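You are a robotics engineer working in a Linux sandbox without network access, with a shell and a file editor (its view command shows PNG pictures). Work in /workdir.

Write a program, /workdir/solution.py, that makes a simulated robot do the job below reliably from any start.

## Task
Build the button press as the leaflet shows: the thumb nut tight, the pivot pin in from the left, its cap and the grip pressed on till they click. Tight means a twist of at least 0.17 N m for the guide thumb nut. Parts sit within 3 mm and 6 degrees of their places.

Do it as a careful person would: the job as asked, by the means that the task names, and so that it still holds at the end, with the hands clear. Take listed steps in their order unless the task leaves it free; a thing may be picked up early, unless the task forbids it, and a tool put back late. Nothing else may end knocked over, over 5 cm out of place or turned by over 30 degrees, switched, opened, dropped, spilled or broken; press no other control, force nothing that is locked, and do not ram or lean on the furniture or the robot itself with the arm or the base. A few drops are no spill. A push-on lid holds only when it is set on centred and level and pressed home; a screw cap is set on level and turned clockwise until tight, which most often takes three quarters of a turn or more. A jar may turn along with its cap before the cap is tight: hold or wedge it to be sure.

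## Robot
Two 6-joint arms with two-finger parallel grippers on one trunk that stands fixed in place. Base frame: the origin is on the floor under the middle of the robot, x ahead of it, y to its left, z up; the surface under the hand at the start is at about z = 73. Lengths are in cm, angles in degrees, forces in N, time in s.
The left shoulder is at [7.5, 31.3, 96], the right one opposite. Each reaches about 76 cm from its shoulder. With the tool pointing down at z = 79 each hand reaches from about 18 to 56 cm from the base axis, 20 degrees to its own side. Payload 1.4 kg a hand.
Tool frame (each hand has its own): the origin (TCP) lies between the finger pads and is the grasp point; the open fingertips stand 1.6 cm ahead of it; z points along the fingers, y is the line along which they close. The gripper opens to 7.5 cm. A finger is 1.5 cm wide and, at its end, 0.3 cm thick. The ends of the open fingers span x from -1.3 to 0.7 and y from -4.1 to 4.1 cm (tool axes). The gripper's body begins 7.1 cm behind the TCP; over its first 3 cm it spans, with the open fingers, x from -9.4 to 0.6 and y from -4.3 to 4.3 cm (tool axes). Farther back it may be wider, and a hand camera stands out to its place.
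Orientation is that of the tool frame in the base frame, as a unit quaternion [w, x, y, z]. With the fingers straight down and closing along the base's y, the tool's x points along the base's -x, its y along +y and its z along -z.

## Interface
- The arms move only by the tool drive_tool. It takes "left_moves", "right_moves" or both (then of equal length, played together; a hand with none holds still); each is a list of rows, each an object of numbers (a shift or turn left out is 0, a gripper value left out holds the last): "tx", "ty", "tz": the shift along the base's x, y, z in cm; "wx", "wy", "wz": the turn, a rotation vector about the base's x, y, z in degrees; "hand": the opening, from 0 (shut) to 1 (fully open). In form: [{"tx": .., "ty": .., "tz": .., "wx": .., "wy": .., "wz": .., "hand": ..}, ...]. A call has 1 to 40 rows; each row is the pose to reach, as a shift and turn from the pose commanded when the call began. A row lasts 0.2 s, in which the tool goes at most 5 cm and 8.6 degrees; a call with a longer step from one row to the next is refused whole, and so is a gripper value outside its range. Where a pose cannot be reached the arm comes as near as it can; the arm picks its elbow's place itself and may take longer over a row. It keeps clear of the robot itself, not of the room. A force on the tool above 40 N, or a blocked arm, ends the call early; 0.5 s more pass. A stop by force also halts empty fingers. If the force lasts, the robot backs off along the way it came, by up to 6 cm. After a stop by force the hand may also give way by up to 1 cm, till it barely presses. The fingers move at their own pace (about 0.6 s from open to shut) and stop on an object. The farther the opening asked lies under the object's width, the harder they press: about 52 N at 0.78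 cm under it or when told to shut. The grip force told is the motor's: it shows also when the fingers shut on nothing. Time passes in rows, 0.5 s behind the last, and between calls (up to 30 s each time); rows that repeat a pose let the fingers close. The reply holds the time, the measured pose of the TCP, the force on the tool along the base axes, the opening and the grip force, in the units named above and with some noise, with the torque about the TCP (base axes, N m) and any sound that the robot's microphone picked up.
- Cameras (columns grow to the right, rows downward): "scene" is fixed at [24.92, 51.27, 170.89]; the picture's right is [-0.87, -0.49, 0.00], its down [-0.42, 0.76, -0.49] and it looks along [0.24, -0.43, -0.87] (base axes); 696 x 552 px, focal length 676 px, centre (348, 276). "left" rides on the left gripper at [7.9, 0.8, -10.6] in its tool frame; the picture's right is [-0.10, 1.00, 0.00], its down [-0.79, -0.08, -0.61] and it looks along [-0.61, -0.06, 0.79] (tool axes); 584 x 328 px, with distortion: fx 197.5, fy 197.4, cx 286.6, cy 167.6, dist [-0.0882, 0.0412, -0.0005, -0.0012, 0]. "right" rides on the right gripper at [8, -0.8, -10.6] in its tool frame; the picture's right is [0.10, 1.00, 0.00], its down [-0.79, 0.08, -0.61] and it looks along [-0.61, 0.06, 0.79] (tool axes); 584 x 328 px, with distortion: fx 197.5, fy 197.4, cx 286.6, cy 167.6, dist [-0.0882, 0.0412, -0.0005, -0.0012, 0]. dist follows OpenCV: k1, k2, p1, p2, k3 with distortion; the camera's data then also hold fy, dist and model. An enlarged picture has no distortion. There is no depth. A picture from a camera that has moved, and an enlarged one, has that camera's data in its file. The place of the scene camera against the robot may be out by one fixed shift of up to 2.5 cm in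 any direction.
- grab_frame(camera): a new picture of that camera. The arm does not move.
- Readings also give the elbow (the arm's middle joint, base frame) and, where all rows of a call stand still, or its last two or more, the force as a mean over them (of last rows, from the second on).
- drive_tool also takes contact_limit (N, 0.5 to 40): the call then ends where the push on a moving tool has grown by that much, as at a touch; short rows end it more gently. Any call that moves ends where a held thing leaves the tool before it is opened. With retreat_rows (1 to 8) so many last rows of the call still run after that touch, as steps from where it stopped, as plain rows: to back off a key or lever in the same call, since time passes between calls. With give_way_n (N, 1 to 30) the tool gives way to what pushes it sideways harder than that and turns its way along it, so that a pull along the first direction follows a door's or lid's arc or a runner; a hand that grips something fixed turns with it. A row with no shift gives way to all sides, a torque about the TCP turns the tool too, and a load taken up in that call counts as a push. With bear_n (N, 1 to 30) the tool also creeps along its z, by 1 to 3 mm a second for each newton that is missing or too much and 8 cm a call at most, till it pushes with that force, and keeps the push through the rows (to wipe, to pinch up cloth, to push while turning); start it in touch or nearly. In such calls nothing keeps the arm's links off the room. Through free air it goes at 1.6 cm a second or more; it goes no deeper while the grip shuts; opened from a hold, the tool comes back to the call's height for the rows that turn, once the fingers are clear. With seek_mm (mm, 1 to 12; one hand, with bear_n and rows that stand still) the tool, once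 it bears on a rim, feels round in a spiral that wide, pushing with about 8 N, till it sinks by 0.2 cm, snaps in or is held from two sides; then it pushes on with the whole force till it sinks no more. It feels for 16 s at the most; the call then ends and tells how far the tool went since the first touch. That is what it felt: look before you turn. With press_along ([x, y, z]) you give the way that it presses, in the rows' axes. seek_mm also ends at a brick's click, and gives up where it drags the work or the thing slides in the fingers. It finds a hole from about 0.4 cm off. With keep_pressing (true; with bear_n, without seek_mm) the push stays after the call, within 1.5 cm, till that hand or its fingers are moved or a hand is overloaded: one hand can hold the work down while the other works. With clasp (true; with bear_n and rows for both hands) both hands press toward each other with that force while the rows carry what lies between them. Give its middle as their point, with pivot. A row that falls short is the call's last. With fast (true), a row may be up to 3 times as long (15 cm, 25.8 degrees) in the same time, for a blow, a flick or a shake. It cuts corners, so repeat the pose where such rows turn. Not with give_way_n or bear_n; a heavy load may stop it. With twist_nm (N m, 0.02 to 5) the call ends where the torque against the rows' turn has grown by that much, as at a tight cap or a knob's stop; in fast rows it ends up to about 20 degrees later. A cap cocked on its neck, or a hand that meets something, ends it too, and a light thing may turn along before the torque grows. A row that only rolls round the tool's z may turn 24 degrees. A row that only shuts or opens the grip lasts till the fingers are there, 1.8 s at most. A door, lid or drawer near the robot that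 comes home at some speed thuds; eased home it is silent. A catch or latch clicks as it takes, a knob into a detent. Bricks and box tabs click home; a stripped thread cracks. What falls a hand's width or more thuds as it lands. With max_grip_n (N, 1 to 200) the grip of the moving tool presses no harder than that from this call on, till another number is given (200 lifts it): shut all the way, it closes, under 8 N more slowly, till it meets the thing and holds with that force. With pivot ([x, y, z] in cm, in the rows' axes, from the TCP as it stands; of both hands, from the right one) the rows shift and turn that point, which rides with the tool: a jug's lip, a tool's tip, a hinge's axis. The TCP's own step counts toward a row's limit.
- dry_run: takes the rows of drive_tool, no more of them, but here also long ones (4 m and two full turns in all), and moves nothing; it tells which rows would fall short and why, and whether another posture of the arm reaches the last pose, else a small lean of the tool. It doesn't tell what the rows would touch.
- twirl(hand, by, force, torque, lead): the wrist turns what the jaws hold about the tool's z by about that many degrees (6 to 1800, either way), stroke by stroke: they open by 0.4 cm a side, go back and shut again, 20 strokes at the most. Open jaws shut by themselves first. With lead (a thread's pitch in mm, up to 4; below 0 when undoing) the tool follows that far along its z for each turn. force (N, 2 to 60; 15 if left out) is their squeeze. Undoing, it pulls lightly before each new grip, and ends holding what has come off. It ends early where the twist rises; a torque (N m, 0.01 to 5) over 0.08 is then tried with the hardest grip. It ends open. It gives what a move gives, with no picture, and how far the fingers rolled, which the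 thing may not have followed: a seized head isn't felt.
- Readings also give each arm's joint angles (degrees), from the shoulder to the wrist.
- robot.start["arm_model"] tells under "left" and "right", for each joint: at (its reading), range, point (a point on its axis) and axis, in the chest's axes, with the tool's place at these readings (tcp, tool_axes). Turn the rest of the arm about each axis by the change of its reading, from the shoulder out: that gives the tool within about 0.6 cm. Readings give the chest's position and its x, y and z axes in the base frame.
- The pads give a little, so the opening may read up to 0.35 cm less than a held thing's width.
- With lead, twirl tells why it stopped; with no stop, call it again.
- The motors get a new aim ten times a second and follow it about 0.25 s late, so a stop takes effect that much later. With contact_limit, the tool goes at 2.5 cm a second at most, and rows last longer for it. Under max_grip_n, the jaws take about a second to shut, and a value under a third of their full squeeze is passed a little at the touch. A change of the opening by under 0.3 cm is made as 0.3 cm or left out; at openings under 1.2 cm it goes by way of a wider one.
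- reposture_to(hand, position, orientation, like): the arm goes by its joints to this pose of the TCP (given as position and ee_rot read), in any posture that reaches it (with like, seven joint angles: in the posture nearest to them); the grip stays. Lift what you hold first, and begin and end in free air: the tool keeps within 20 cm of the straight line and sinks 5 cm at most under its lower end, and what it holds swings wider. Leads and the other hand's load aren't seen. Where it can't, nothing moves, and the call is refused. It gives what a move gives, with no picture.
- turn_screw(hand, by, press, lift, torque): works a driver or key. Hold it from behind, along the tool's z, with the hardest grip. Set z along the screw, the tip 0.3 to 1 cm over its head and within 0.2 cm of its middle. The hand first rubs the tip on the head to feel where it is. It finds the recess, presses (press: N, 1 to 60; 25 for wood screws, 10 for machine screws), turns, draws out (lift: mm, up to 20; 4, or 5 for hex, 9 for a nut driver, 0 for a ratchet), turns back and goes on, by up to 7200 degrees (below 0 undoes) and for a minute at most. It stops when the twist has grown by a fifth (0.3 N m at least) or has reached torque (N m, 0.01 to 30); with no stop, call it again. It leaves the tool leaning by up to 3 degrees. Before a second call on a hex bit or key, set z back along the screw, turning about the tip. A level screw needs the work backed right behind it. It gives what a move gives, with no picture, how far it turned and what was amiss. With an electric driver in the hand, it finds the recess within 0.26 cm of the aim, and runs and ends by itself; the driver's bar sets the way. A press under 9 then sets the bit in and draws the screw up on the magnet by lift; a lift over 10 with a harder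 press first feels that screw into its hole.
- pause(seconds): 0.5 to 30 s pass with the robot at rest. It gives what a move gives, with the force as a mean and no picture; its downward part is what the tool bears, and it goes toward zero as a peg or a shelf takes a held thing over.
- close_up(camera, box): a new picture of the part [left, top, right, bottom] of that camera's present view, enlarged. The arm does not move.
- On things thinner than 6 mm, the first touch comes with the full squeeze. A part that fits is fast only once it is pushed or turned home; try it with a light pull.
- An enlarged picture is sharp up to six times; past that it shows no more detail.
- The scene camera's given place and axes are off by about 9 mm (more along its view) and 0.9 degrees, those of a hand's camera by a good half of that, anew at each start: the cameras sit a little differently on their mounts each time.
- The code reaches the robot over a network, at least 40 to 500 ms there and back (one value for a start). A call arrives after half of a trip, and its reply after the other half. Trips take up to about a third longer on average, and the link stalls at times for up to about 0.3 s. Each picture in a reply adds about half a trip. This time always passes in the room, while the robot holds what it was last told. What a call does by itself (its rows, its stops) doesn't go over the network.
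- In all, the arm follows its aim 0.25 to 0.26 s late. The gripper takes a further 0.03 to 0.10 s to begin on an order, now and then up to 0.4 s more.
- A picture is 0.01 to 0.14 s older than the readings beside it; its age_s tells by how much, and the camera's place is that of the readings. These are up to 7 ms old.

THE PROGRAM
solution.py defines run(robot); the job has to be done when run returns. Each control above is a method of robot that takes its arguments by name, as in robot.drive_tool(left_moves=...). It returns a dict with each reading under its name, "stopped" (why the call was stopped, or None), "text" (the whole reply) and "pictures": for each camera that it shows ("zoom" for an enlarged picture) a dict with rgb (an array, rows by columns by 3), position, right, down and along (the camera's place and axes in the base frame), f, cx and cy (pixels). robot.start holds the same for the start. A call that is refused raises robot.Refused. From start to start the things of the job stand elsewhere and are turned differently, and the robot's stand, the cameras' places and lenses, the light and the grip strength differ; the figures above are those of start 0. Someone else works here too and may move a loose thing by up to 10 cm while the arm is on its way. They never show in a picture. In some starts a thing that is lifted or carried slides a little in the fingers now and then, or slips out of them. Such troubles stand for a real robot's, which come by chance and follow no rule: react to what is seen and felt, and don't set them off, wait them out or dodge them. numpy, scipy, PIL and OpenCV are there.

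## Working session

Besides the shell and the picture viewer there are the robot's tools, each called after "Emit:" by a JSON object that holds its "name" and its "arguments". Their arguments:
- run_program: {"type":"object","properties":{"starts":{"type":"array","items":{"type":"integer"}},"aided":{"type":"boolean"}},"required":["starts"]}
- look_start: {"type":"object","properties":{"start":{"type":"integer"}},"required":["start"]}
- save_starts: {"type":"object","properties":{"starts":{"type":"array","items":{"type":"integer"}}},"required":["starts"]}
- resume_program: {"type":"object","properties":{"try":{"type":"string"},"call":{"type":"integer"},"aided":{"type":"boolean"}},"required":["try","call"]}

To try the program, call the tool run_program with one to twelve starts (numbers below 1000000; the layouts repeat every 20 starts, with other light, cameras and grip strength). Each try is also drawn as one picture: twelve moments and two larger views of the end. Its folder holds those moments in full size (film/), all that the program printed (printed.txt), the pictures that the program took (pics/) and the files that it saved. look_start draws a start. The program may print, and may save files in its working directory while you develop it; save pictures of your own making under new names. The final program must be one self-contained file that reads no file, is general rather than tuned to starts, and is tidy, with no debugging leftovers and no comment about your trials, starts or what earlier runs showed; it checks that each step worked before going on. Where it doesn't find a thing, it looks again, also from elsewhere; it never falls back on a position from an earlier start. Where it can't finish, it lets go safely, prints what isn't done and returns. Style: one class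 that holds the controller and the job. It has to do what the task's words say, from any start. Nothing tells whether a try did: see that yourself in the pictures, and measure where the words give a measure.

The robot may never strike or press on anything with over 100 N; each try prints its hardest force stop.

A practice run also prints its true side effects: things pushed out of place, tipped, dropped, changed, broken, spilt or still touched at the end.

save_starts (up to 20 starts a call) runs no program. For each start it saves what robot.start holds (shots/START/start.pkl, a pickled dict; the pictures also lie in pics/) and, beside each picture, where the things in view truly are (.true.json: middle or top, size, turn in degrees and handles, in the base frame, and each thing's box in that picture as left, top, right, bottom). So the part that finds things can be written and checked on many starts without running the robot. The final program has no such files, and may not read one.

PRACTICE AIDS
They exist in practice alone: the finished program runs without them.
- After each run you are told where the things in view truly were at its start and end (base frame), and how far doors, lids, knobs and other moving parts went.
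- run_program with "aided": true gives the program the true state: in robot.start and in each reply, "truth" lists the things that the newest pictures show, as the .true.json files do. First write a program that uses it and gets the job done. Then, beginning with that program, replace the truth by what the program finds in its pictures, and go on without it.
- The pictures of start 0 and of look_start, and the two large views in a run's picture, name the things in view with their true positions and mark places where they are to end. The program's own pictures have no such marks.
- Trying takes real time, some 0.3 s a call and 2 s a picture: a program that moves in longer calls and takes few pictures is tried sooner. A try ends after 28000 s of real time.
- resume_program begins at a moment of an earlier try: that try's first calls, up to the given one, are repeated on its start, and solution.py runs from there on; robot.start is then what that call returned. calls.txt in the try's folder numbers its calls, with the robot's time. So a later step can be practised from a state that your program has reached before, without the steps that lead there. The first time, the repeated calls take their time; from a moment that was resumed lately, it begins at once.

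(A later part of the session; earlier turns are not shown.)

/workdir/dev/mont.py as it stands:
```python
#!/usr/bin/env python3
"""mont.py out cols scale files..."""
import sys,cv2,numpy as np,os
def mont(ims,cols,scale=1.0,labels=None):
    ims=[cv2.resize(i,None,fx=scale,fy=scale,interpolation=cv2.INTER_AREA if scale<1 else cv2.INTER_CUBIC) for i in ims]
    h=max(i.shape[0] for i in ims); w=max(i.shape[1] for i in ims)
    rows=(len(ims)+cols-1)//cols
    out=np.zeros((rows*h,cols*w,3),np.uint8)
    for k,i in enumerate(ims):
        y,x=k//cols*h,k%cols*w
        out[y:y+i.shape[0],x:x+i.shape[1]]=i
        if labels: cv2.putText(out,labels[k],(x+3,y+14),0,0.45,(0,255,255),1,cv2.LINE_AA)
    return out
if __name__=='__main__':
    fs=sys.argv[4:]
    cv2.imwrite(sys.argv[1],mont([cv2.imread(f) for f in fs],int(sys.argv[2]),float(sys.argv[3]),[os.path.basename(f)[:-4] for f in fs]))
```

View /tmp/a.png

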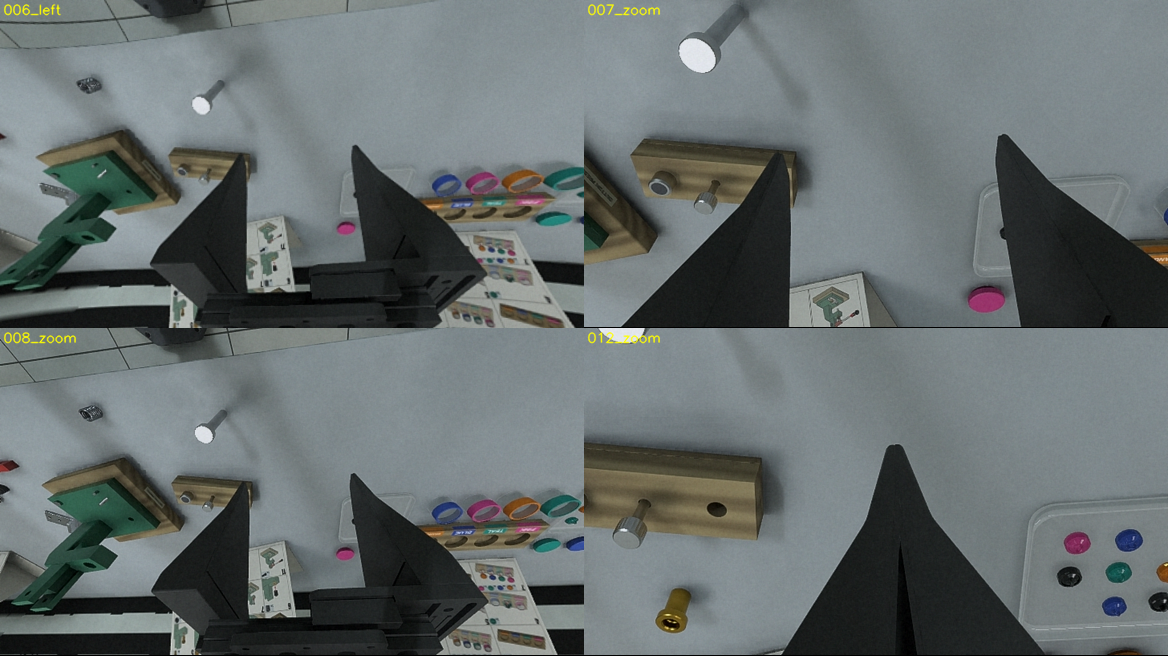

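```bash
cd /workdir; cat > /tmp/k.py <<'E'
import pickle,numpy as np
from scipy.spatial.transform import Rotation as R
np.set_printoptions(precision=3,suppress=True,linewidth=150)
for st in (0,3,9):
  s=pickle.load(open(f'shots/{st}/start.pkl','rb'))
  for h in ('left','right'):
    m=s['arm_model'][h]
    P=np.array(m['point']);A=np.array(m['axis'],float);q=np.array(m['at'])
    T=np.eye(4);T[:3,:3]=np.array(m['tool_axes']).T;T[:3,3]=m['tcp']
    q0=np.array([0,0,0,90,90,90,0.])
    M=np.eye(4);Ps=[];As=[]
    for i in range(7):
        Ps.append(M[:3,:3]@P[i]+M[:3,3]);As.append(M[:3,:3]@A[i])
        r=R.from_rotvec(A[i]*np.radians(q0[i]-q[i])).as_matrix()
        N=np.eye(4);N[:3,:3]=r;N[:3,3]=P[i]-r@P[i]
        M=M@N
    print(st,h,s['chest position']);print(np.hstack([Ps,As]));print((M@T)[:3])
    p=s['pictures'][h]
    Rt=R.from_quat(np.roll(s[h+'_ee_rot'],-1)).as_matrix()
    print('cam',Rt.T@(p['position']-s[h+'_position']),Rt.T@p['right'],Rt.T@p['down'],Rt.T@p['along'],p['f'],p['cx'],p['cy'],p['dist'])
E
python3 /tmp/k.py
```

```text
0 left [-0.01, -0.01, 96.0]
[[ 6.    30.    -4.09   0.     0.    -1.   ]
 [ 7.996 30.    -0.     0.     1.     0.   ]
 [ 7.996 30.    -0.     0.     0.     0.   ]
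 [ 7.999 30.001 26.401  0.     1.     0.   ]
 [32.506 29.995 32.394  0.     1.     0.   ]
 [36.458 30.002 24.997  1.    -0.    -0.   ]
 [32.496 30.002 21.474  0.     0.     1.   ]]
[[-1.     0.    -0.    28.094]
 [ 0.     1.    -0.    29.999]
 [ 0.    -0.    -1.     8.367]]
cam [  7.969   0.694 -10.632] [-0.098  0.995 -0.003] [-0.787 -0.079 -0.612] [-0.61  -0.058  0.791] 197.5 286.6 167.6 [-0.088  0.041 -0.001 -0.001  0.   ]
0 right [-0.01, -0.01, 96.0]
[[  6.    -30.     -4.09    0.      0.      1.   ]
 [  7.995 -29.997   0.     -0.      1.      0.   ]
 [  7.995 -29.997   0.      0.      0.      0.   ]
 [  7.999 -30.003  26.403  -0.      1.      0.   ]
 [ 32.5   -29.994  32.402  -0.      1.      0.   ]
 [ 36.449 -30.003  25.004  -1.      0.      0.   ]
 [ 32.498 -29.998  21.471   0.      0.     -1.   ]]
[[ -1.     -0.      0.     28.097]
 [  0.      1.      0.    -30.003]
 [ -0.      0.     -1.      8.37 ]]
cam [  7.928  -0.894 -10.612] [ 0.098  0.995 -0.002] [-0.787  0.076 -0.613] [-0.61   0.062  0.79 ] 197.5 286.6 167.6 [-0.088  0.041 -0.001 -0.001  0.   ]
3 left [-0.01, -0.01, 96.0]
[[ 6.    30.    -4.09   0.     0.    -1.   ]
 [ 7.995 29.997  0.     0.     1.     0.   ]
 [ 7.995 29.997  0.     0.     0.     0.   ]
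 [ 7.996 29.998 26.405  0.     1.    -0.   ]
 [32.495 29.998 32.405  0.     1.    -0.   ]
 [36.446 29.996 25.001  1.    -0.     0.   ]
 [32.499 29.997 21.473 -0.    -0.     1.   ]]
[[-1.     0.     0.    28.102]
 [ 0.     1.     0.    29.999]
 [-0.     0.    -1.     8.366]]
cam [  7.831   0.733 -10.624] [-0.097  0.995 -0.002] [-0.787 -0.078 -0.612] [-0.609 -0.058  0.791] 197.5 286.6 167.6 [-0.088  0.041 -0.001 -0.001  0.   ]
3 right [-0.01, -0.01, 96.0]
[[  6.    -30.     -4.09    0.      0.      1.   ]
 [  7.999 -29.999   0.     -0.      1.      0.   ]
 [  7.999 -29.999   0.      0.      0.      0.   ]
 [  7.998 -30.001  26.402  -0.      1.     -0.   ]
 [ 32.504 -30.     32.399  -0.      1.     -0.   ]
 [ 36.448 -29.995  24.997  -1.     -0.      0.   ]
 [ 32.503 -30.003  21.467  -0.     -0.     -1.   ]]
[[ -1.      0.     -0.     28.093]
 [ -0.      1.     -0.    -30.003]
 [  0.     -0.     -1.      8.372]]
cam [  7.817  -0.764 -10.598] [ 0.097  0.995 -0.001] [-0.788  0.076 -0.611] [-0.608  0.06   0.791] 197.5 286.6 167.6 [-0.088  0.041 -0.001 -0.001  0.   ]
9 left [0.0, -0.01, 95.99]
[[ 6.    30.    -4.09   0.     0.    -1.   ]
 [ 7.999 29.994 -0.    -0.     1.     0.   ]
 [ 7.999 29.994 -0.     0.     0.     0.   ]
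 [ 8.002 29.999 26.4   -0.     1.    -0.   ]
 [32.5   30.001 32.399 -0.     1.    -0.   ]
 [36.451 30.006 25.003  1.     0.    -0.   ]
 [32.501 30.    21.468 -0.    -0.     1.   ]]
[[-1.     0.     0.    28.097]
 [ 0.     1.     0.    30.003]
 [-0.     0.    -1.     8.374]]
cam [  8.026   0.786 -10.621] [-0.096  0.995 -0.002] [-0.787 -0.077 -0.612] [-0.61  -0.057  0.791] 197.5 286.6 167.6 [-0.088  0.041 -0.001 -0.001  0.   ]
9 right [0.0, -0.01, 95.99]
[[  6.    -30.     -4.09    0.      0.      1.   ]
 [  8.    -29.994   0.      0.      1.      0.   ]
 [  8.    -29.994   0.      0.      0.      0.   ]
 [  7.997 -30.     26.404   0.      1.      0.   ]
 [ 32.498 -30.002  32.401   0.      1.      0.   ]
 [ 36.45  -30.007  25.     -1.      0.      0.   ]
 [ 32.498 -30.001  21.471  -0.      0.     -1.   ]]
[[ -1.      0.     -0.     28.094]
 [  0.      1.      0.    -30.005]
 [  0.      0.     -1.      8.371]]
cam [  8.026  -0.777 -10.611] [ 0.098  0.995 -0.001] [-0.787  0.077 -0.612] [-0.609  0.061  0.791] 197.5 286.6 167.6 [-0.088  0.041 -0.001 -0.001  0.   ]
```

```bash
cd /workdir; cat > dev/kin.py <<'E'
import numpy as np
from scipy.spatial.transform import Rotation as Rot
np.set_printoptions(precision=2,suppress=True,linewidth=170)
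SIDE={'left':1,'right':-1}
LO=np.array([-148,-88,2,-88,-88,-118.]);HI=np.array([148,118,175,88,88,118.])
FLIP=np.diag([-1.,1,-1])
def rot(ax,deg):
    a=np.radians(np.asarray(deg,float));c,s=np.cos(a),np.sin(a)
    M=np.zeros(a.shape+(3,3));i,j=(ax+1)%3,(ax+2)%3
    M[...,ax,ax]=1;M[...,i,i]=c;M[...,j,j]=c;M[...,i,j]=-s;M[...,j,i]=s
    return M
def pose(R=None,p=(0,0,0)):
    R=np.eye(3) if R is None else np.asarray(R);p=np.asarray(p,float)
    T=np.zeros(np.broadcast_shapes(R.shape[:-2],p.shape[:-1])+(4,4));T[...,:3,:3]=R;T[...,:3,3]=p;T[...,3,3]=1
    return T
def inv(T):
    R=np.swapaxes(T[...,:3,:3],-1,-2)
    return pose(R,-(R@T[...,:3,3:])[...,0])
def ap(T,P): return np.asarray(P,float)@T[:3,:3].T+T[:3,3]
def rv(R): return np.degrees(Rot.from_matrix(R).as_rotvec())
def fromrv(v): return Rot.from_rotvec(np.radians(v)).as_matrix()
def fk(h,q,all=False):
    q=np.asarray(q,float);a=np.radians(q)
    out=np.stack([np.cos(a[...,0]),np.sin(a[...,0]),0*a[...,0]],-1);up=np.array([0,0,1.])
    def d(t): return np.sin(t)[...,None]*out+np.cos(t)[...,None]*up
    S=np.array([6,30*SIDE[h],96.])+2*out
    E=S+26.4*d(a[...,1])
    J=E+25.224*d(a[...,1]+a[...,2]-np.radians(13.761))
    ph=a[...,1]+a[...,2]+a[...,3]
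    W=J+7.4*d(ph)
    R=rot(2,q[...,0])@rot(1,np.degrees(ph)-180)@rot(0,q[...,4])@rot(2,q[...,5])@FLIP
    T=pose(R,W+4.4*R[...,:,0]+16.63*R[...,:,2])
    return (T,S,E,J,W) if all else T
def ik(h,T):
    R=T[...,:3,:3];W=T[...,:3,3]-4.4*R[...,:,0]-16.63*R[...,:,2]-[6,30*SIDE[h],96]
    a1=np.degrees(np.arctan2(W[...,1],W[...,0]))
    M=rot(2,-a1)@R@FLIP
    a5=-np.arcsin(np.clip(M[...,1,2],-1,1));b=np.arctan2(M[...,0,2],M[...,2,2]);a6=np.arctan2(M[...,1,0],M[...,1,1])
    r=np.hypot(W[...,0],W[...,1])-2+7.4*np.sin(b);z=W[...,2]+7.4*np.cos(b)
    c=(r*r+z*z-26.4**2-25.224**2)/(2*26.4*25.224)
    e=np.arccos(np.clip(c,-1,1))
    a2=np.degrees(np.arctan2(r,z)-np.arctan2(25.224*np.sin(e),26.4+25.224*np.cos(e)))
    a3=np.degrees(e)+13.761
    q=np.stack([a1,a2,a3,np.degrees(b)+180-a2-a3,np.degrees(a5),np.degrees(a6)],-1)
    m=np.minimum(q-LO,HI-q).min(-1)
    m=np.minimum(m,np.where(c>1,-100*(c-1)-1,np.degrees(e)-15))
    return q,m
def qread(h,j):
    s=SIDE[h];return np.array([-s*j[0],j[1],j[3],j[4],s*(j[5]-90),s*j[6]])
E
cat > dev/base.py <<'E'
from kin import *
import pickle,time,cv2
class Base:
    def __init__(s,robot):
        s.r=robot;s.T={};s.cmd={};s.gap={};s.F={};s.q={};s.truth={};s.take(robot.start);s.shots=[]
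        s.cmd={h:s.T[h].copy() for h in SIDE}
        s.raw=dict(robot.start['pictures'])
    def take(s,r):
        s.last=r
        for t in r.get('truth',[]) or []: s.truth[t['name']]=t
        for h in SIDE:
            if h+'_position' in r:
                s.T[h]=pose(Rot.from_quat(np.roll(r[h+'_ee_rot'],-1)).as_matrix(),r[h+'_position'])
                s.gap[h]=r[h+'_finger_gap'];s.F[h]=np.array(r.get(h+'_mean force',r[h+'_ft_force']));s.q[h]=qread(h,r[h+'_joint angles'])
        return r
    def extra(s,r):
        return [l for l in r['text'].split('\n') if not l.startswith(('left_','right_','chest','t:')) and 'joints allow' not in l]
    def rows(s,h,Ts,hand=None,**k):
        for i in range(0,len(Ts),40):
            C=s.cmd[h];rows=[]
            for T in Ts[i:i+40]:
                d=T[:3,3]-C[:3,3];w=rv(T[:3,:3]@C[:3,:3].T)
                row=dict(zip(['tx','ty','tz','wx','wy','wz'],map(float,np.r_[d,w])))
                if hand is not None: row['hand']=hand
                rows.append(row)
            r=s.take(s.r.drive_tool(**{h+'_moves':rows},**k));s.cmd[h]=T.copy()
            e=s.extra(r)
            if e or r['stopped']: print('  !',h,r['stopped'],e)
            if r['stopped']:
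                s.cmd[h]=s.T[h].copy();break
        return r
    def line(s,h,T,step=2.5,ang=6,hold=0,**k):
        C=s.cmd[h];d=T[:3,3]-C[:3,3];w=rv(T[:3,:3]@C[:3,:3].T)
        n=int(max(1,np.ceil(np.linalg.norm(d)/step),np.ceil(np.linalg.norm(w)/ang)))
        return s.rows(h,[pose(fromrv(w*f)@C[:3,:3],C[:3,3]+d*f) for f in np.arange(1,n+1)/n]+[T]*hold,**k)
    def joint(s,h,qs,**k):
        q0,_=ik(h,s.cmd[h]);Ts=[]
        for q in np.atleast_2d(qs):
            n=1
            while True:
                P=fk(h,q0+np.linspace(0,1,n+1)[:,None]*(q-q0))
                if np.linalg.norm(np.diff(P[:,:3,3],axis=0),axis=1).max()<4.5 and np.linalg.norm(rv(P[1:,:3,:3]@np.swapaxes(P[:-1,:3,:3],1,2)),axis=1).max()<8: break
                n+=1
            Ts+=list(P[1:]);q0=q
        return s.rows(h,Ts,**k)
    def err(s,h,T):
        return np.r_[T[:3,3]-s.T[h][:3,3],rv(T[:3,:3]@s.T[h][:3,:3].T)]
    def zoom(s,cam,P,rad,tag=''):
        c=s.raw[cam] if cam=='scene' else None
        if cam=='scene':
            C=pose(np.array([c['right'],c['down'],c['along']]).T,c['position'])
        else:
            c=s.raw[cam];C0=pose(np.array([c['right'],c['down'],c['along']]).T,c['position'])
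            st=s.r.start;T0=pose(Rot.from_quat(np.roll(st[cam+'_ee_rot'],-1)).as_matrix(),st[cam+'_position'])
            C=s.T[cam]@inv(T0)@C0
        p=ap(inv(C),P);H,W=c['rgb'].shape[:2]
        u,v=c['cx']+c['f']*p[0]/p[2],c['cy']+c['f']*p[1]/p[2]
        hh=max(H/12,c['f']*rad/p[2]);ww=hh*W/H
        hh,ww=min(hh,H/2),min(ww,W/2)
        u=np.clip(u,ww,W-ww);v=np.clip(v,hh,H-hh)
        return s.snap(cam,[u-ww,v-hh,u+ww,v+hh],tag)
    def snap(s,cam,box=None,tag=''):
        r=s.r.grab_frame(camera=cam) if box is None else s.r.close_up(camera=cam,box=[int(round(x)) for x in box])
        for t in r.get('truth',[]) or []: s.truth[t['name']]=t
        p=dict(r['pictures'][cam if box is None else 'zoom']);p.update(cam=cam,tag=tag,T={h:s.T[h].copy() for h in SIDE},gap=dict(s.gap),truth=dict(s.truth),q=dict(s.q))
        s.shots.append(p);return p
    def save(s):
        for p in s.shots:
            if 'rgb' in p: p['png']=cv2.imencode('.png',p['rgb'])[1]
        pickle.dump([{k:v for k,v in p.items() if k!='rgb'} for p in s.shots],open('shots.pkl','wb'))
def load(d):
    L=pickle.load(open(d+'/shots.pkl','rb'))
    for p in L:
        p['rgb']=cv2.imdecode(p['png'],1);p['C']=pose(np.array([p['right'],p['down'],p['along']]).T,p['position'])
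    return L
E
cat > solution.py <<'E'
import sys; sys.path.insert(0,'/workdir/dev')
from base import *
def run(robot):
    s=Base(robot)
    for h in SIDE:
        print(s.q[h],ik(h,s.T[h]),s.err(h,fk(h,s.q[h])))
        q=s.q[h].copy()
        q1=np.array([q[0],-30,110,60,0,0])
        q2=np.array([0,-75,150,15,0,0])
        s.joint(h,[q1,q2])
        print(s.q[h],s.T[h][:3,3],s.err(h,s.cmd[h]))
    s.snap('scene',tag='all')
    for n,t in list(s.truth.items()):
        if 'button' in n or 'waist' in n: continue
        if n=='press frame':
            s.zoom('scene',t['centre'],16,'frame')
            T=pose(rot(2,t['yaw']),t['centre'])
            for p in [(0,0,7),(0,-2,-5),(3,5,-6),(-3,5,-6),(0,0,0)]: s.zoom('scene',ap(T,p),1,'frame_part')
        else: s.zoom('scene',t['centre'],max(t['size'])/2+1,n)
    s.save()
E
```

```text
(no output)
```

Emit:
{"name": "run_program", "arguments": {"starts": [0,10,16], "aided": true}}

```text
start 0: the program ran to its end; ended at 11 s after 20 calls; force stops 0; side effects: none; picture: runs/005_start0/film.png
truly, at the start (base frame, cm): press frame middle [53.7, 4.1, 85.1], turned -170.0 degrees; lower die middle [50.7, 23.6, 76.4], turned -101.0 degrees; guide bush middle [65.9, 26.4, 74.8], turned -135.0 degrees; return spring middle [32.4, 13.0, 74.2], turned -112.0 degrees; press ram middle [35.1, 36.2, 78.0], turned 2.0 degrees; press lever middle [40.7, -22.8, 74.0], turned -1.0 degrees; pivot pin middle [51.8, 29.0, 77.0], turned -101.0 degrees; edge guide middle [58.5, -18.9, 74.1], turned -127.0 degrees; pivot cap middle [46.7, -23.6, 73.8], turned -147.0 degrees; lever grip middle [43.1, -39.2, 74.4], turned 68.0 degrees; guide thumb nut middle [49.5, -29.1, 73.9], turned 0.0 degrees; torn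 waist middle [39.0, -71.0, 74.7], turned -90.0 degrees; die block middle [51.8, 29.0, 74.6], turned -101.0 degrees; new waist middle [50.0, -71.0, 74.7], turned -90.0 degrees
truly, at the end (base frame, cm): press frame middle [53.7, 4.1, 85.1], turned -170.0 degrees; lower die middle [50.7, 23.6, 76.4], turned -101.0 degrees; guide bush middle [65.9, 26.4, 74.8], turned -135.0 degrees; return spring middle [32.4, 13.0, 74.2], turned -112.0 degrees; press ram middle [35.1, 36.2, 78.0], turned 2.0 degrees; press lever middle [40.7, -22.8, 74.0], turned -1.0 degrees; pivot pin middle [51.8, 29.0, 77.0], turned -101.0 degrees; edge guide middle [58.5, -18.9, 74.1], turned -127.0 degrees; pivot cap middle [46.7, -23.6, 73.8], turned -147.0 degrees; lever grip middle [43.1, -39.2, 74.4], turned 68.0 degrees; guide thumb nut middle [49.5, -29.1, 73.9], turned 0.0 degrees; die block middle [51.8, 29.0, 74.6], turned -101.0 degrees
[ 39.5   4.2  97.9  77.6   0.6 -39.2] (array([ 39.53,   4.22,  97.95,  77.65,   0.59, -39.18]), np.float64(10.350121247676242)) [ 0.04  0.02  0.02  0.08 -0.08 -0.04]
[  0.1 -74.5 149.3  15.6   0.3  -0.3] [ 28.63  30.15 110.68] [ 0.01 -0.15 -0.11 -0.32 -0.49 -0.32]
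[-26.9   6.4  95.7  78.7  -0.2  26.8] (array([-26.85,   6.34,  95.79,  78.64,  -0.26,  26.85]), np.float64(9.363534946224618)) [ 0.01 -0.01  0.01  0.07  0.   -0.1 ]
[  0.7 -74.9 149.3  16.4  -0.9  -0.5] [ 28.48 -29.92 110.49] [ 0.16 -0.08  0.08 -0.57 -0.81  0.08]

start 10: the program ran to its end; ended at 12 s after 20 calls; force stops 0; side effects: none; picture: runs/005_start10/film.png
truly, at the start (base frame, cm): press frame middle [60.0, -12.8, 85.1], turned -9.0 degrees; lower die middle [55.7, 10.9, 76.4], turned -82.0 degrees; guide bush middle [39.9, 30.4, 74.8], turned 153.0 degrees; return spring middle [42.3, 12.7, 74.2], turned 146.0 degrees; press ram middle [32.1, 29.3, 78.0], turned -123.0 degrees; press lever middle [34.5, -27.6, 74.0], turned 0.0 degrees; pivot pin middle [54.9, 16.4, 77.0], turned -82.0 degrees; edge guide middle [42.1, -13.2, 74.1], turned -92.0 degrees; pivot cap middle [31.7, -5.8, 73.8], turned -27.0 degrees; lever grip middle [45.9, -31.4, 74.4], turned -54.0 degrees; guide thumb nut middle [40.9, -22.7, 73.9], turned 36.0 degrees; die block middle [54.9, 16.4, 74.6], turned -82.0 degrees
truly, at the end (base frame, cm): press frame middle [60.0, -12.8, 85.1], turned -9.0 degrees; lower die middle [55.7, 10.9, 76.4], turned -82.0 degrees; guide bush middle [39.9, 30.4, 74.8], turned 153.0 degrees; return spring middle [42.3, 12.7, 74.2], turned 146.0 degrees; press ram middle [32.1, 29.3, 78.0], turned -123.0 degrees; press lever middle [34.5, -27.6, 74.0], turned 0.0 degrees; pivot pin middle [54.9, 16.4, 77.0], turned -82.0 degrees; edge guide middle [42.1, -13.2, 74.1], turned -92.0 degrees; pivot cap middle [31.7, -5.8, 73.8], turned -27.0 degrees; lever grip middle [45.9, -31.4, 74.4], turned -54.0 degrees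; guide thumb nut middle [40.9, -22.7, 73.9], turned 36.0 degrees
[-30.3  14.   86.   79.5  -0.7  29.9] (array([-30.27,  13.94,  86.04,  79.46,  -0.74,  29.82]), np.float64(8.537183741100279)) [ 0.   -0.01 -0.01  0.06  0.03  0.06]
[ -0.2 -74.8 149.5  15.6   0.7  -0.5] [ 28.57  30.18 110.61] [ 0.07 -0.18 -0.04 -0.49 -0.32 -0.49]
[ 29.3  12.6  87.9  79.    0.6 -29.2] (array([ 29.37,  12.52,  87.91,  78.97,   0.59, -29.14]), np.float64(9.026475951540462)) [ 0.02 -0.02 -0.03 -0.03  0.09 -0.13]
[  0.5 -74.1 148.9  15.8  -0.4  -0.2] [ 28.69 -29.89 110.73] [-0.05 -0.11 -0.16 -0.16 -0.65 -0.16]

start 16: the program ran to its end; ended at 11 s after 19 calls; force stops 0; side effects: none; picture: runs/005_start16/film.png
truly, at the start (base frame, cm): press frame middle [55.1, -12.9, 85.1], turned -2.0 degrees; lower die middle [51.3, 4.0, 76.4], turned -94.0 degrees; guide bush middle [50.9, 24.2, 74.8], turned 82.0 degrees; return spring middle [36.5, 13.7, 74.2], turned -118.0 degrees; press ram middle [38.2, 28.6, 78.0], turned -142.0 degrees; press lever middle [34.6, -31.0, 74.0], turned -6.0 degrees; pivot pin middle [51.8, 9.5, 77.0], turned -94.0 degrees; edge guide middle [27.6, -13.2, 74.1], turned 139.0 degrees; pivot cap middle [37.8, -13.0, 73.8], turned 56.0 degrees; lever grip middle [30.7, -46.8, 74.4], turned 118.0 degrees; guide thumb nut middle [47.7, -42.8, 73.9], turned 169.0 degrees; pink coat button middle [51.2, 53.2, 74.2], turned 146.0 degrees; blue coat button middle [51.3, 57.5, 74.2], turned -82.0 degrees; black coat button middle [55.5, 53.1, 74.2], turned 12.0 degrees; teal coat button middle [55.3, 57.4, 74.2], turned -28.0 degrees; shallow button tray middle [55.5, 57.5, 73.8], turned -90.0 degrees
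truly, at the end (base frame, cm): press frame middle [55.1, -12.9, 85.1], turned -2.0 degrees; lower die middle [51.3, 4.0, 76.4], turned -94.0 degrees; guide bush middle [50.9, 24.2, 74.8], turned 82.0 degrees; return spring middle [36.5, 13.7, 74.2], turned -118.0 degrees; press ram middle [38.2, 28.6, 78.0], turned -142.0 degrees; press lever middle [34.6, -31.0, 74.0], turned -6.0 degrees; pivot pin middle [51.8, 9.5, 77.0], turned -94.0 degrees; edge guide middle [27.6, -13.2, 74.1], turned 139.0 degrees; pivot cap middle [37.8, -13.0, 73.8], turned 56.0 degrees; lever grip middle [30.7, -46.8, 74.4], turned 118.0 degrees; guide thumb nut middle [47.7, -42.8, 73.9], turned 169.0 degrees
[ 30.3   5.7  89.   85.    0.4 -30. ] (array([ 30.32,   5.66,  89.1 ,  84.91,   0.34, -29.98]), np.float64(3.0877237990954)) [-0.    0.01  0.03  0.04  0.06 -0.04]
[ -0.2 -74.7 149.2  16.    0.1  -0.3] [ 28.53  30.03 110.69] [ 0.11 -0.03 -0.12 -0.32 -0.49  0.  ]
[ 37.6   4.6  86.8  87.2  -0.4 -37.5] (array([ 37.62,   4.6 ,  86.72,  87.24,  -0.38, -37.5 ]), np.float64(0.7625039009706143)) [ 0.   -0.01 -0.03 -0.04  0.02 -0.02]
[  0.7 -75.3 149.6  16.   -1.1   0.2] [ 28.44 -30.08 110.58] [ 0.2   0.08 -0.01  0.24 -0.32  0.41]
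```

```bash
cd /workdir; ls runs; du -sh runs; df -h .
```

```text
001_start0
003_start1
004_start0
005_start0
005_start10
005_start16
90M	runs
Filesystem      Size  Used Avail Use% Mounted on
/dev/vda        252G  1.5G   80G   2% /
```

```bash
cd /workdir; cat > /tmp/v.py <<'E'
import sys; sys.path.insert(0,'/workdir/dev')
from base import *
from mont import mont
for st in (10,16):
    L=load(f'runs/005_start{st}')
    L=[p for p in L if p['tag'] not in ('frame_part','die block')]
    cv2.imwrite(f'/tmp/v{st}.png',mont([p['rgb'][:,:,::-1] for p in L],4,0.62,[p['tag'] for p in L]))
E
python3 /tmp/v.py
```

```text
(no output)
```

View /tmp/v16.png

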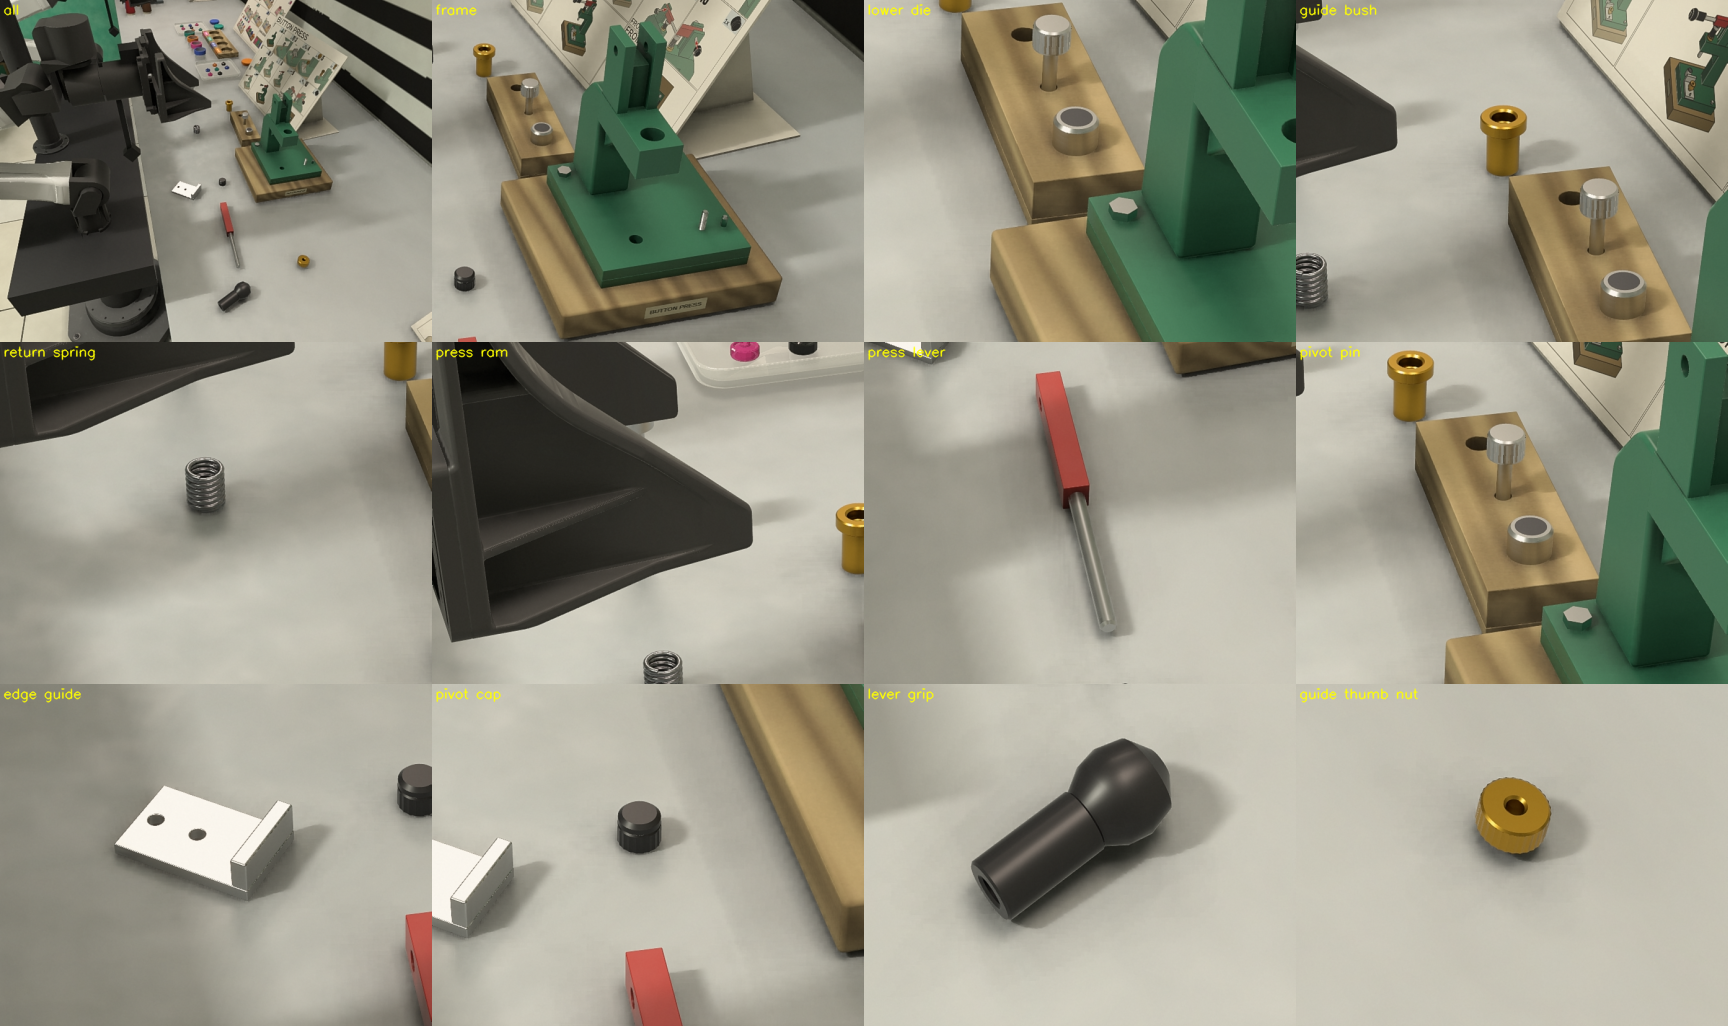

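```bash
cd /workdir; cat > solution.py <<'E'
import sys; sys.path.insert(0,'/workdir/dev')
from base import *
def tool(p,yaw,tilt,roll=0): return pose(rot(2,yaw)@rot(1,-tilt)@rot(2,roll)@FLIP,p)
def run(robot):
    s=Base(robot);h='right'
    T=tool([38,-3,90],15,30)
    s.joint(h,[ik(h,T)[0]],hand=0)
    s.line(h,tool([38,-3,76],15,30))
    for x in np.arange(41,54,1.0):
        s.line(h,tool([x,-3+(x-38)*.17,76],15,30),step=.4,hold=2)
        print(x,s.err(h,s.cmd[h]),s.F[h])
    s.line(h,tool([40,-3,80],15,30))
    s.snap('scene');s.snap(h)
    s.save()
E
```

```text
(no output)
```

Emit:
{"name": "run_program", "arguments": {"starts": [0]}}

```text
start 0: the program ran to its end; ended at 29 s after 18 calls; force stops 0; side effects: none; picture: runs/006_start0/film.png
truly, at the start (base frame, cm): press frame middle [53.7, 4.1, 85.1], turned -170.0 degrees; lower die middle [50.7, 23.6, 76.4], turned -101.0 degrees; guide bush middle [65.9, 26.4, 74.8], turned -135.0 degrees; return spring middle [32.4, 13.0, 74.2], turned -112.0 degrees; press ram middle [35.1, 36.2, 78.0], turned 2.0 degrees; press lever middle [40.7, -22.8, 74.0], turned -1.0 degrees; pivot pin middle [51.8, 29.0, 77.0], turned -101.0 degrees; edge guide middle [58.5, -18.9, 74.1], turned -127.0 degrees; pivot cap middle [46.7, -23.6, 73.8], turned -147.0 degrees; lever grip middle [43.1, -39.2, 74.4], turned 68.0 degrees; guide thumb nut middle [49.5, -29.1, 73.9], turned 0.0 degrees; torn waist middle [39.0, -71.0, 74.7], turned -90.0 degrees; die block middle [51.8, 29.0, 74.6], turned -101.0 degrees; new waist middle [50.0, -71.0, 74.7], turned -90.0 degrees
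truly, at the end (base frame, cm): press frame middle [55.0, 4.4, 85.1], turned -166.0 degrees; lower die middle [50.7, 23.6, 76.4], turned -101.0 degrees; guide bush middle [65.9, 26.4, 74.8], turned -135.0 degrees; return spring middle [32.4, 13.0, 74.2], turned -112.0 degrees; press ram middle [35.1, 36.2, 78.0], turned 2.0 degrees; press lever middle [40.7, -22.8, 74.0], turned -1.0 degrees; pivot pin middle [51.8, 29.0, 77.0], turned -101.0 degrees; edge guide middle [58.5, -18.9, 74.1], turned -127.0 degrees; pivot cap middle [46.7, -23.6, 73.8], turned -147.0 degrees; lever grip middle [43.1, -39.2, 74.4], turned 68.0 degrees; guide thumb nut middle [49.5, -29.1, 73.9], turned 0.0 degrees; die block middle [51.8, 29.0, 74.6], turned -101.0 degrees
41.0 [-0.04 -0.26 -0.42 -0.65  0.9   0.11] [-2.96 -1.95  0.51]
42.0 [ 0.07 -0.14 -0.44 -0.4   0.71  0.16] [-3.7  -1.73  1.22]
43.0 [ 1.02  0.08 -0.43  0.74 -0.93 -0.18] [-6.09 -2.92  3.84]
44.0 [ 1.97  0.31 -0.42  1.4  -2.84 -0.8 ] [-8.62 -3.39  6.28]
45.0 [ 2.92  0.55 -0.42  2.15 -4.86 -1.27] [-10.89  -3.41   7.75]
46.0 [ 3.87  0.76 -0.42  2.76 -6.89 -1.68] [-13.    -4.35   9.8 ]
47.0 [ 4.83  0.96 -0.42  3.72 -8.98 -2.01] [-14.62  -4.91  11.79]
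48.0 [  5.79   1.16  -0.43   4.53 -11.09  -2.25] [-15.63  -4.9   12.2 ]
49.0 [  6.75   1.38  -0.44   5.24 -13.2   -2.54] [-17.41  -5.29  13.1 ]
50.0 [  7.71   1.58  -0.45   5.82 -15.21  -2.85] [-18.42  -5.47  14.07]
51.0 [  8.66   1.77  -0.45   6.51 -17.21  -3.14] [-19.7   -5.46  14.3 ]
52.0 [  9.61   1.96  -0.46   7.1  -19.44  -3.37] [-20.68  -5.66  14.97]
  ! right None ['the right forearm leant on something, up to 7 N']
53.0 [  8.85   2.38  -0.48   7.63 -18.46  -2.69] [-18.57  -6.36  14.91]
```

```bash
cd /workdir; d=runs/006_start0; ls $d/film; dev/mont.py /tmp/a.png 3 0.8 $(ls $d/film/* | sed -n '4p;8p;11p')
```

```text
00_0s.png
01_7s.png
02_7s.png
03_14s.png
04_14s.png
05_20s.png
06_20s.png
07_27s.png
08_27s.png
09_29s.png
10_29s.png
11_29s.png
```

View /tmp/a.png

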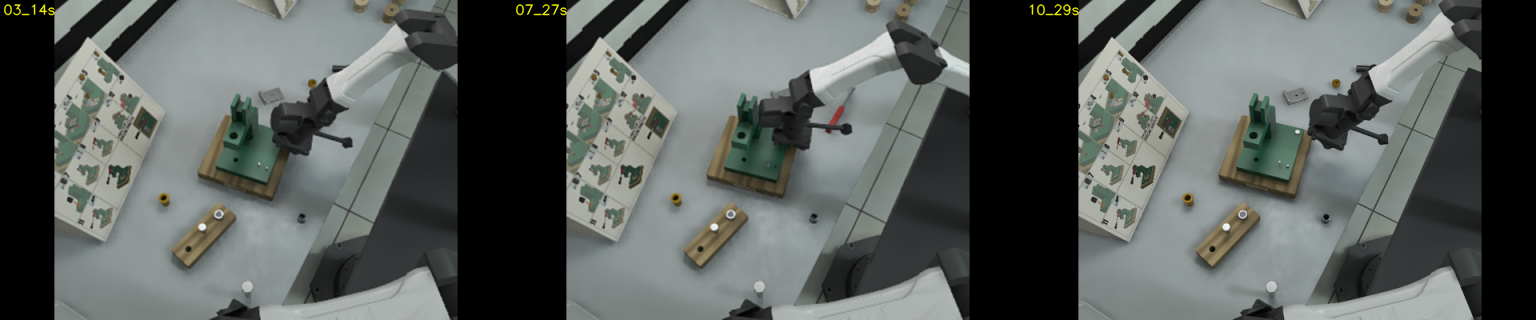

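```bash
cd /workdir; cat >> dev/kin.py <<'E'
def jac(h,q):
    """6x6: [m, rad] per rad"""
    T,S,E,J,W=fk(h,q,True);p=T[:3,3]
    Rz=rot(2,q[0]);y=Rz[:,1];R4=Rz@rot(1,q[1]+q[2]+q[3]-180)
    ax=[np.array([0,0,1.]),y,y,y,R4[:,0],-T[:3,2]];pt=[np.array([6,30*SIDE[h],96.]),S,E,J,W,W]
    return np.array([np.r_[np.cross(a,p-o)/100,a] for a,o in zip(ax,pt)]).T
E
python3 - <<'E'
import re
s=open('/workdir/dev/base.py').read()
s=s.replace("s.r=robot;","s.r=robot;s.log=[];")
s=s.replace("            e=s.extra(r)\n","            s.log.append(dict(h=h,cmd=T.copy(),T=s.T[h].copy(),q=s.q[h].copy(),F=s.F[h].copy(),M=np.array(r[h+'_torque']),t=r['t'],stopped=r['stopped']))\n            e=s.extra(r)\n")
s=s.replace("    def save(s):\n","    def save(s):\n        pickle.dump(s.log,open('log.pkl','wb'))\n")
open('/workdir/dev/base.py','w').write(s)
E
cat > solution.py <<'E'
import sys; sys.path.insert(0,'/workdir/dev')
from base import *
def tool(p,yaw,tilt,roll=0): return pose(rot(2,yaw)@rot(1,-tilt)@rot(2,roll)@FLIP,p)
def run(robot):
    s=Base(robot);h='right'
    rng=np.random.default_rng(0)
    T=tool([40,-32,88],0,25)
    s.joint(h,[ik(h,T)[0]],hand=0)
    for i in range(25):
        d=rng.normal(size=3)*[.3,.3,.3][i%3]
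        s.line(h,pose(T[:3,:3],T[:3,3]+d),hold=2)
    T=tool([46,-48,82],-20,20,30)
    s.line(h,T);s.line(h,tool([46,-48,73],-20,20,30))
    for i in range(24):
        d=rng.normal(size=3)*[.7,.7,1]+[0,0,-3]
        s.line(h,pose(fromrv(rng.normal(size=3)*2)@T[:3,:3],[46,-48,73]+d),hold=3)
    s.line(h,T)
    s.save()
E
cat > /tmp/kp.py <<'E'
import sys; sys.path.insert(0,'/workdir/dev')
from base import *
L=pickle.load(open(sys.argv[1]+'/log.pkl','rb'))
D=[];Ta=[]
for l in L:
    qc,_=ik(l['h'],l['cmd']);q,_=ik(l['h'],l['T']);J=jac(l['h'],q)
    D.append(qc-q);Ta.append(-J.T@np.r_[l['F'],l['M']])
    if len(D)%3==0: print(D[-1],Ta[-1],l['F'],(l['cmd']-l['T'])[:3,3])
D=np.radians(D);Ta=np.array(Ta)
print((D*Ta).sum(0)/(D*D).sum(0))
E
```

```text
(no output)
```

Emit:
{"name": "run_program", "arguments": {"starts": [0]}}

```text
start 0: the program ran to its end; ended at 73 s after 53 calls; force stops 1, the hardest at 40 N; side effects: none; picture: runs/007_start0/film.png
truly, at the start (base frame, cm): press frame middle [53.7, 4.1, 85.1], turned -170.0 degrees; lower die middle [50.7, 23.6, 76.4], turned -101.0 degrees; guide bush middle [65.9, 26.4, 74.8], turned -135.0 degrees; return spring middle [32.4, 13.0, 74.2], turned -112.0 degrees; press ram middle [35.1, 36.2, 78.0], turned 2.0 degrees; press lever middle [40.7, -22.8, 74.0], turned -1.0 degrees; pivot pin middle [51.8, 29.0, 77.0], turned -101.0 degrees; edge guide middle [58.5, -18.9, 74.1], turned -127.0 degrees; pivot cap middle [46.7, -23.6, 73.8], turned -147.0 degrees; lever grip middle [43.1, -39.2, 74.4], turned 68.0 degrees; guide thumb nut middle [49.5, -29.1, 73.9], turned 0.0 degrees; torn waist middle [39.0, -71.0, 74.7], turned -90.0 degrees; die block middle [51.8, 29.0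, 74.6], turned -101.0 degrees; new waist middle [50.0, -71.0, 74.7], turned -90.0 degrees
truly, at the end (base frame, cm): press frame middle [53.7, 4.1, 85.1], turned -170.0 degrees; lower die middle [50.7, 23.6, 76.4], turned -101.0 degrees; guide bush middle [65.9, 26.4, 74.8], turned -135.0 degrees; return spring middle [32.4, 13.0, 74.2], turned -112.0 degrees; press ram middle [35.1, 36.2, 78.0], turned 2.0 degrees; press lever middle [40.7, -22.8, 74.0], turned -1.0 degrees; pivot pin middle [51.8, 29.0, 77.0], turned -101.0 degrees; edge guide middle [58.5, -18.9, 74.1], turned -127.0 degrees; pivot cap middle [46.7, -23.6, 73.8], turned -147.0 degrees; lever grip middle [43.1, -39.2, 74.4], turned 68.0 degrees; guide thumb nut middle [49.5, -29.1, 73.9], turned 0.0 degrees; new waist middle [50.0, -71.0, 74.7], turned -90.0 degrees; torn waist middle [39.0, -71.0, 74.7], turned -90.0 degrees; hip section middle [39.0, -82.0, 75.9], turned -90.0 degrees; die block middle [51.8, 29.0, 74.6], turned -101.0 degrees; leaflet middle [80.9, -72.0, 86.3], turned -90.0 degrees
  ! right stopped in row 4 (right hand): the force on the tool passed its limit at 40 N (the readings are from after the stop); the commanded pose is now the measured one ['stops so far: 1, the hardest at 40 N', 'stopped in row 4 (right hand): the force on the tool passed its limit at 40 N (the readings are from after the stop); the commanded pose is now the measured one']
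  ! right None ['stops so far: 1, the hardest at 40 N']
  ! right None ['stops so far: 1, the hardest at 40 N']
  ! right None ['stops so far: 1, the hardest at 40 N']
  ! right None ['stops so far: 1, the hardest at 40 N']
  ! right None ['stops so far: 1, the hardest at 40 N']
  ! right None ['stops so far: 1, the hardest at 40 N']
  ! right None ['stops so far: 1, the hardest at 40 N']
  ! right None ['stops so far: 1, the hardest at 40 N']
  ! right None ['stops so far: 1, the hardest at 40 N']
  ! right None ['stops so far: 1, the hardest at 40 N']
  ! right None ['stops so far: 1, the hardest at 40 N']
  ! right None ['stops so far: 1, the hardest at 40 N']
  ! right None ['stops so far: 1, the hardest at 40 N']
  ! right None ['stops so far: 1, the hardest at 40 N']
  ! right None ['stops so far: 1, the hardest at 40 N']
  ! right None ['stops so far: 1, the hardest at 40 N']
  ! right None ['stops so far: 1, the hardest at 40 N']
  ! right None ['stops so far: 1, the hardest at 40 N']
  ! right None ['stops so far: 1, the hardest at 40 N']
  ! right None ['stops so far: 1, the hardest at 40 N']
  ! right None ['stops so far: 1, the hardest at 40 N']
  ! right None ['stops so far: 1, the hardest at 40 N']
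  ! right None ['stops so far: 1, the hardest at 40 N']
  ! right None ['stops so far: 1, the hardest at 40 N']
  ! right None ['stops so far: 1, the hardest at 40 N']
```

```bash
cd /workdir; python3 /tmp/kp.py $(ls -d runs/* | tail -1)
```

```text
[-0.13  0.6  -0.28 -0.11  0.54  0.25] [ 0.01 -0.17 -0.67 -0.43  0.03 -0.01] [-1.93  0.1  -0.16] [ 0.13  0.05 -0.18]
[-0.2  -0.95  0.49 -0.49  0.64  0.28] [ 0.04  0.45  1.27  0.77  0.03 -0.02] [ 3.19 -0.31  0.64] [0.05 0.04 0.33]
[-0.34  0.64 -0.88  0.93  0.6   0.45] [-0.26 -0.31 -1.   -0.6  -0.12  0.04] [-2.67  0.92 -0.5 ] [ 0.05 -0.07 -0.01]
[-0.22 -0.66  0.61  0.15  0.58  0.32] [-0.09  0.22  0.87  0.6  -0.05  0.03] [2.48 0.18 0.01] [-0.33  0.04  0.04]
[-0.55  0.46 -0.65  0.88  0.71  0.75] [-0.12 -0.41 -1.14 -0.67 -0.05  0.06] [-2.83  0.65 -0.78] [-0.05 -0.18 -0.03]
[ 0.15  0.57 -0.11 -0.37  0.29 -0.1 ] [ 0.12 -0.09 -0.45 -0.33  0.08 -0.04] [-1.38 -0.35  0.11] [ 0.15  0.17 -0.22]
[-0.34  0.56 -0.41 -0.75  0.57  0.44] [-0.18 -0.19 -0.94 -0.69 -0.08  0.1 ] [-2.79  0.92  0.23] [ 0.47 -0.11 -0.03]
[ 0.03  0.6  -0.44  0.14  0.2  -0.07] [ 0.24 -0.28 -1.15 -0.76  0.1  -0.01] [-3.35 -0.5  -0.17] [ 0.13  0.08 -0.13]
[-0.4   0.5  -0.35  0.58 -0.41  0.33] [-0.24 -0.38 -1.85 -1.35 -0.13  0.2 ] [-5.3  3.   1. ] [-0.3  -0.36 -0.23]
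[-0.92  7.42  2.61 -9.89  1.1   1.2 ] [-1.62 11.6   4.11 -0.83  0.32  0.05] [-5.79  6.72 32.46] [-1.03 -0.11 -5.69]
[-0.86  4.8   2.3  -5.11  2.33  0.92] [-1.06  8.41  3.49  0.09  0.2   0.04] [-3.22  4.35 22.9 ] [-1.39  0.5  -3.94]
[ 0.1   4.96  0.82 -5.21  1.17 -0.18] [ 0.04  5.94  1.08 -1.3   0.41  0.03] [-7.15  3.02 18.27] [-0.2   0.54 -3.68]
[ 0.13  4.98  0.41 -5.05  2.11 -0.1 ] [-0.3   6.    1.33 -1.    0.62 -0.01] [-6.09  3.52 18.1 ] [ 0.06  0.72 -3.59]
[-1.03  8.05  2.02 -9.75  2.24 -0.12] [-1.32 11.69  3.64 -1.2   0.38  0.01] [-7.76  6.74 33.68] [-0.87  0.19 -5.98]
[-0.02  5.72  1.85 -6.84  1.55 -0.18] [-0.4   9.03  3.67 -0.3   0.38 -0.08] [-3.83  2.66 24.47] [-0.6   0.7  -4.43]
[ -1.54   7.71   2.22 -10.68   0.45   0.63] [-1.86 12.07  3.38 -1.65 -0.15  0.26] [-8.69  8.65 34.96] [-0.83 -0.84 -5.78]
[-0.04  4.76  0.63 -2.35 -1.74 -0.22] [-0.66  5.27  1.41 -0.77  0.01  0.09] [-4.32  3.57 15.33] [-1.48  0.03 -3.51]
[75.07 79.95 90.51  7.63  6.48  7.73]
```

```bash
cd /workdir; sed -i "s/and 'joints allow' not in l\]/and 'joints allow' not in l and 'stops so far' not in l]/" dev/base.py; cat >> dev/kin.py <<'E'
KP=np.array([80,80,80,10,10,10.])
def tool(p,yaw,tilt,roll=0): return pose(rot(2,yaw)@rot(1,-tilt)@rot(2,roll)@FLIP,p)
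def loaded(h,T,F,at=(0,0,0)):
    q,_=ik(h,T);w=np.r_[F,np.cross(T[:3,:3]@at,F)/100]
    return fk(h,q+np.degrees(jac(h,q).T@w/KP))
E
cat > solution.py <<'E'
import sys; sys.path.insert(0,'/workdir/dev')
from base import *
def run(robot):
    s=Base(robot);h='right'
    T=tool([36,-10,86],25,35)
    q0=ik(h,T)[0]
    s.joint(h,[q0],hand=0)
    for a in list(np.arange(0,1.6,.1))+list(np.arange(1.6,-1.6,-.1))+list(np.arange(-1.6,0.5,.1)):
        s.rows(h,[fk(h,q0+a)])
    s.line(h,T)
    p=np.array([40.,-7,76.2])
    s.line(h,tool(p+[0,0,5],25,35));s.line(h,tool(p,25,35))
    F=np.zeros(3)
    for i in range(45):
        goal=np.array([s.T[h][0,3]+1.0,-7,76.2])
        e=goal-s.T[h][:3,3]
        F+=e*[1.2,1.5,2]
        F[0]=min(F[0],33)
        T=tool(goal,25,35)
        s.line(h,loaded(h,T,F,(0,0,1.6)))
        if i%2: print(F,s.T[h][:3,3],s.err(h,T)[3:],s.F[h])
        if s.T[h][0,3]>49: break
        if i>8 and s.T[h][0,3]>44: F[0]-=1.2
    s.line(h,tool(s.T[h][:3,3],25,35),step=1);s.line(h,tool(s.T[h][:3,3]+[-3,0,4],25,35))
    s.save()
E
cat > /tmp/fr.py <<'E'
import sys; sys.path.insert(0,'/workdir/dev')
from base import *
L=pickle.load(open(sys.argv[1]+'/log.pkl','rb'))
q0=ik('right',L[0]['cmd'])[0]
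for l in L[1:70:2]:
    qc,_=ik(l['h'],l['cmd']);q,_=ik(l['h'],l['T'])
    print(round((qc-q0)[0],2),q-q0,qc-q)
E
```

```text
(no output)
```

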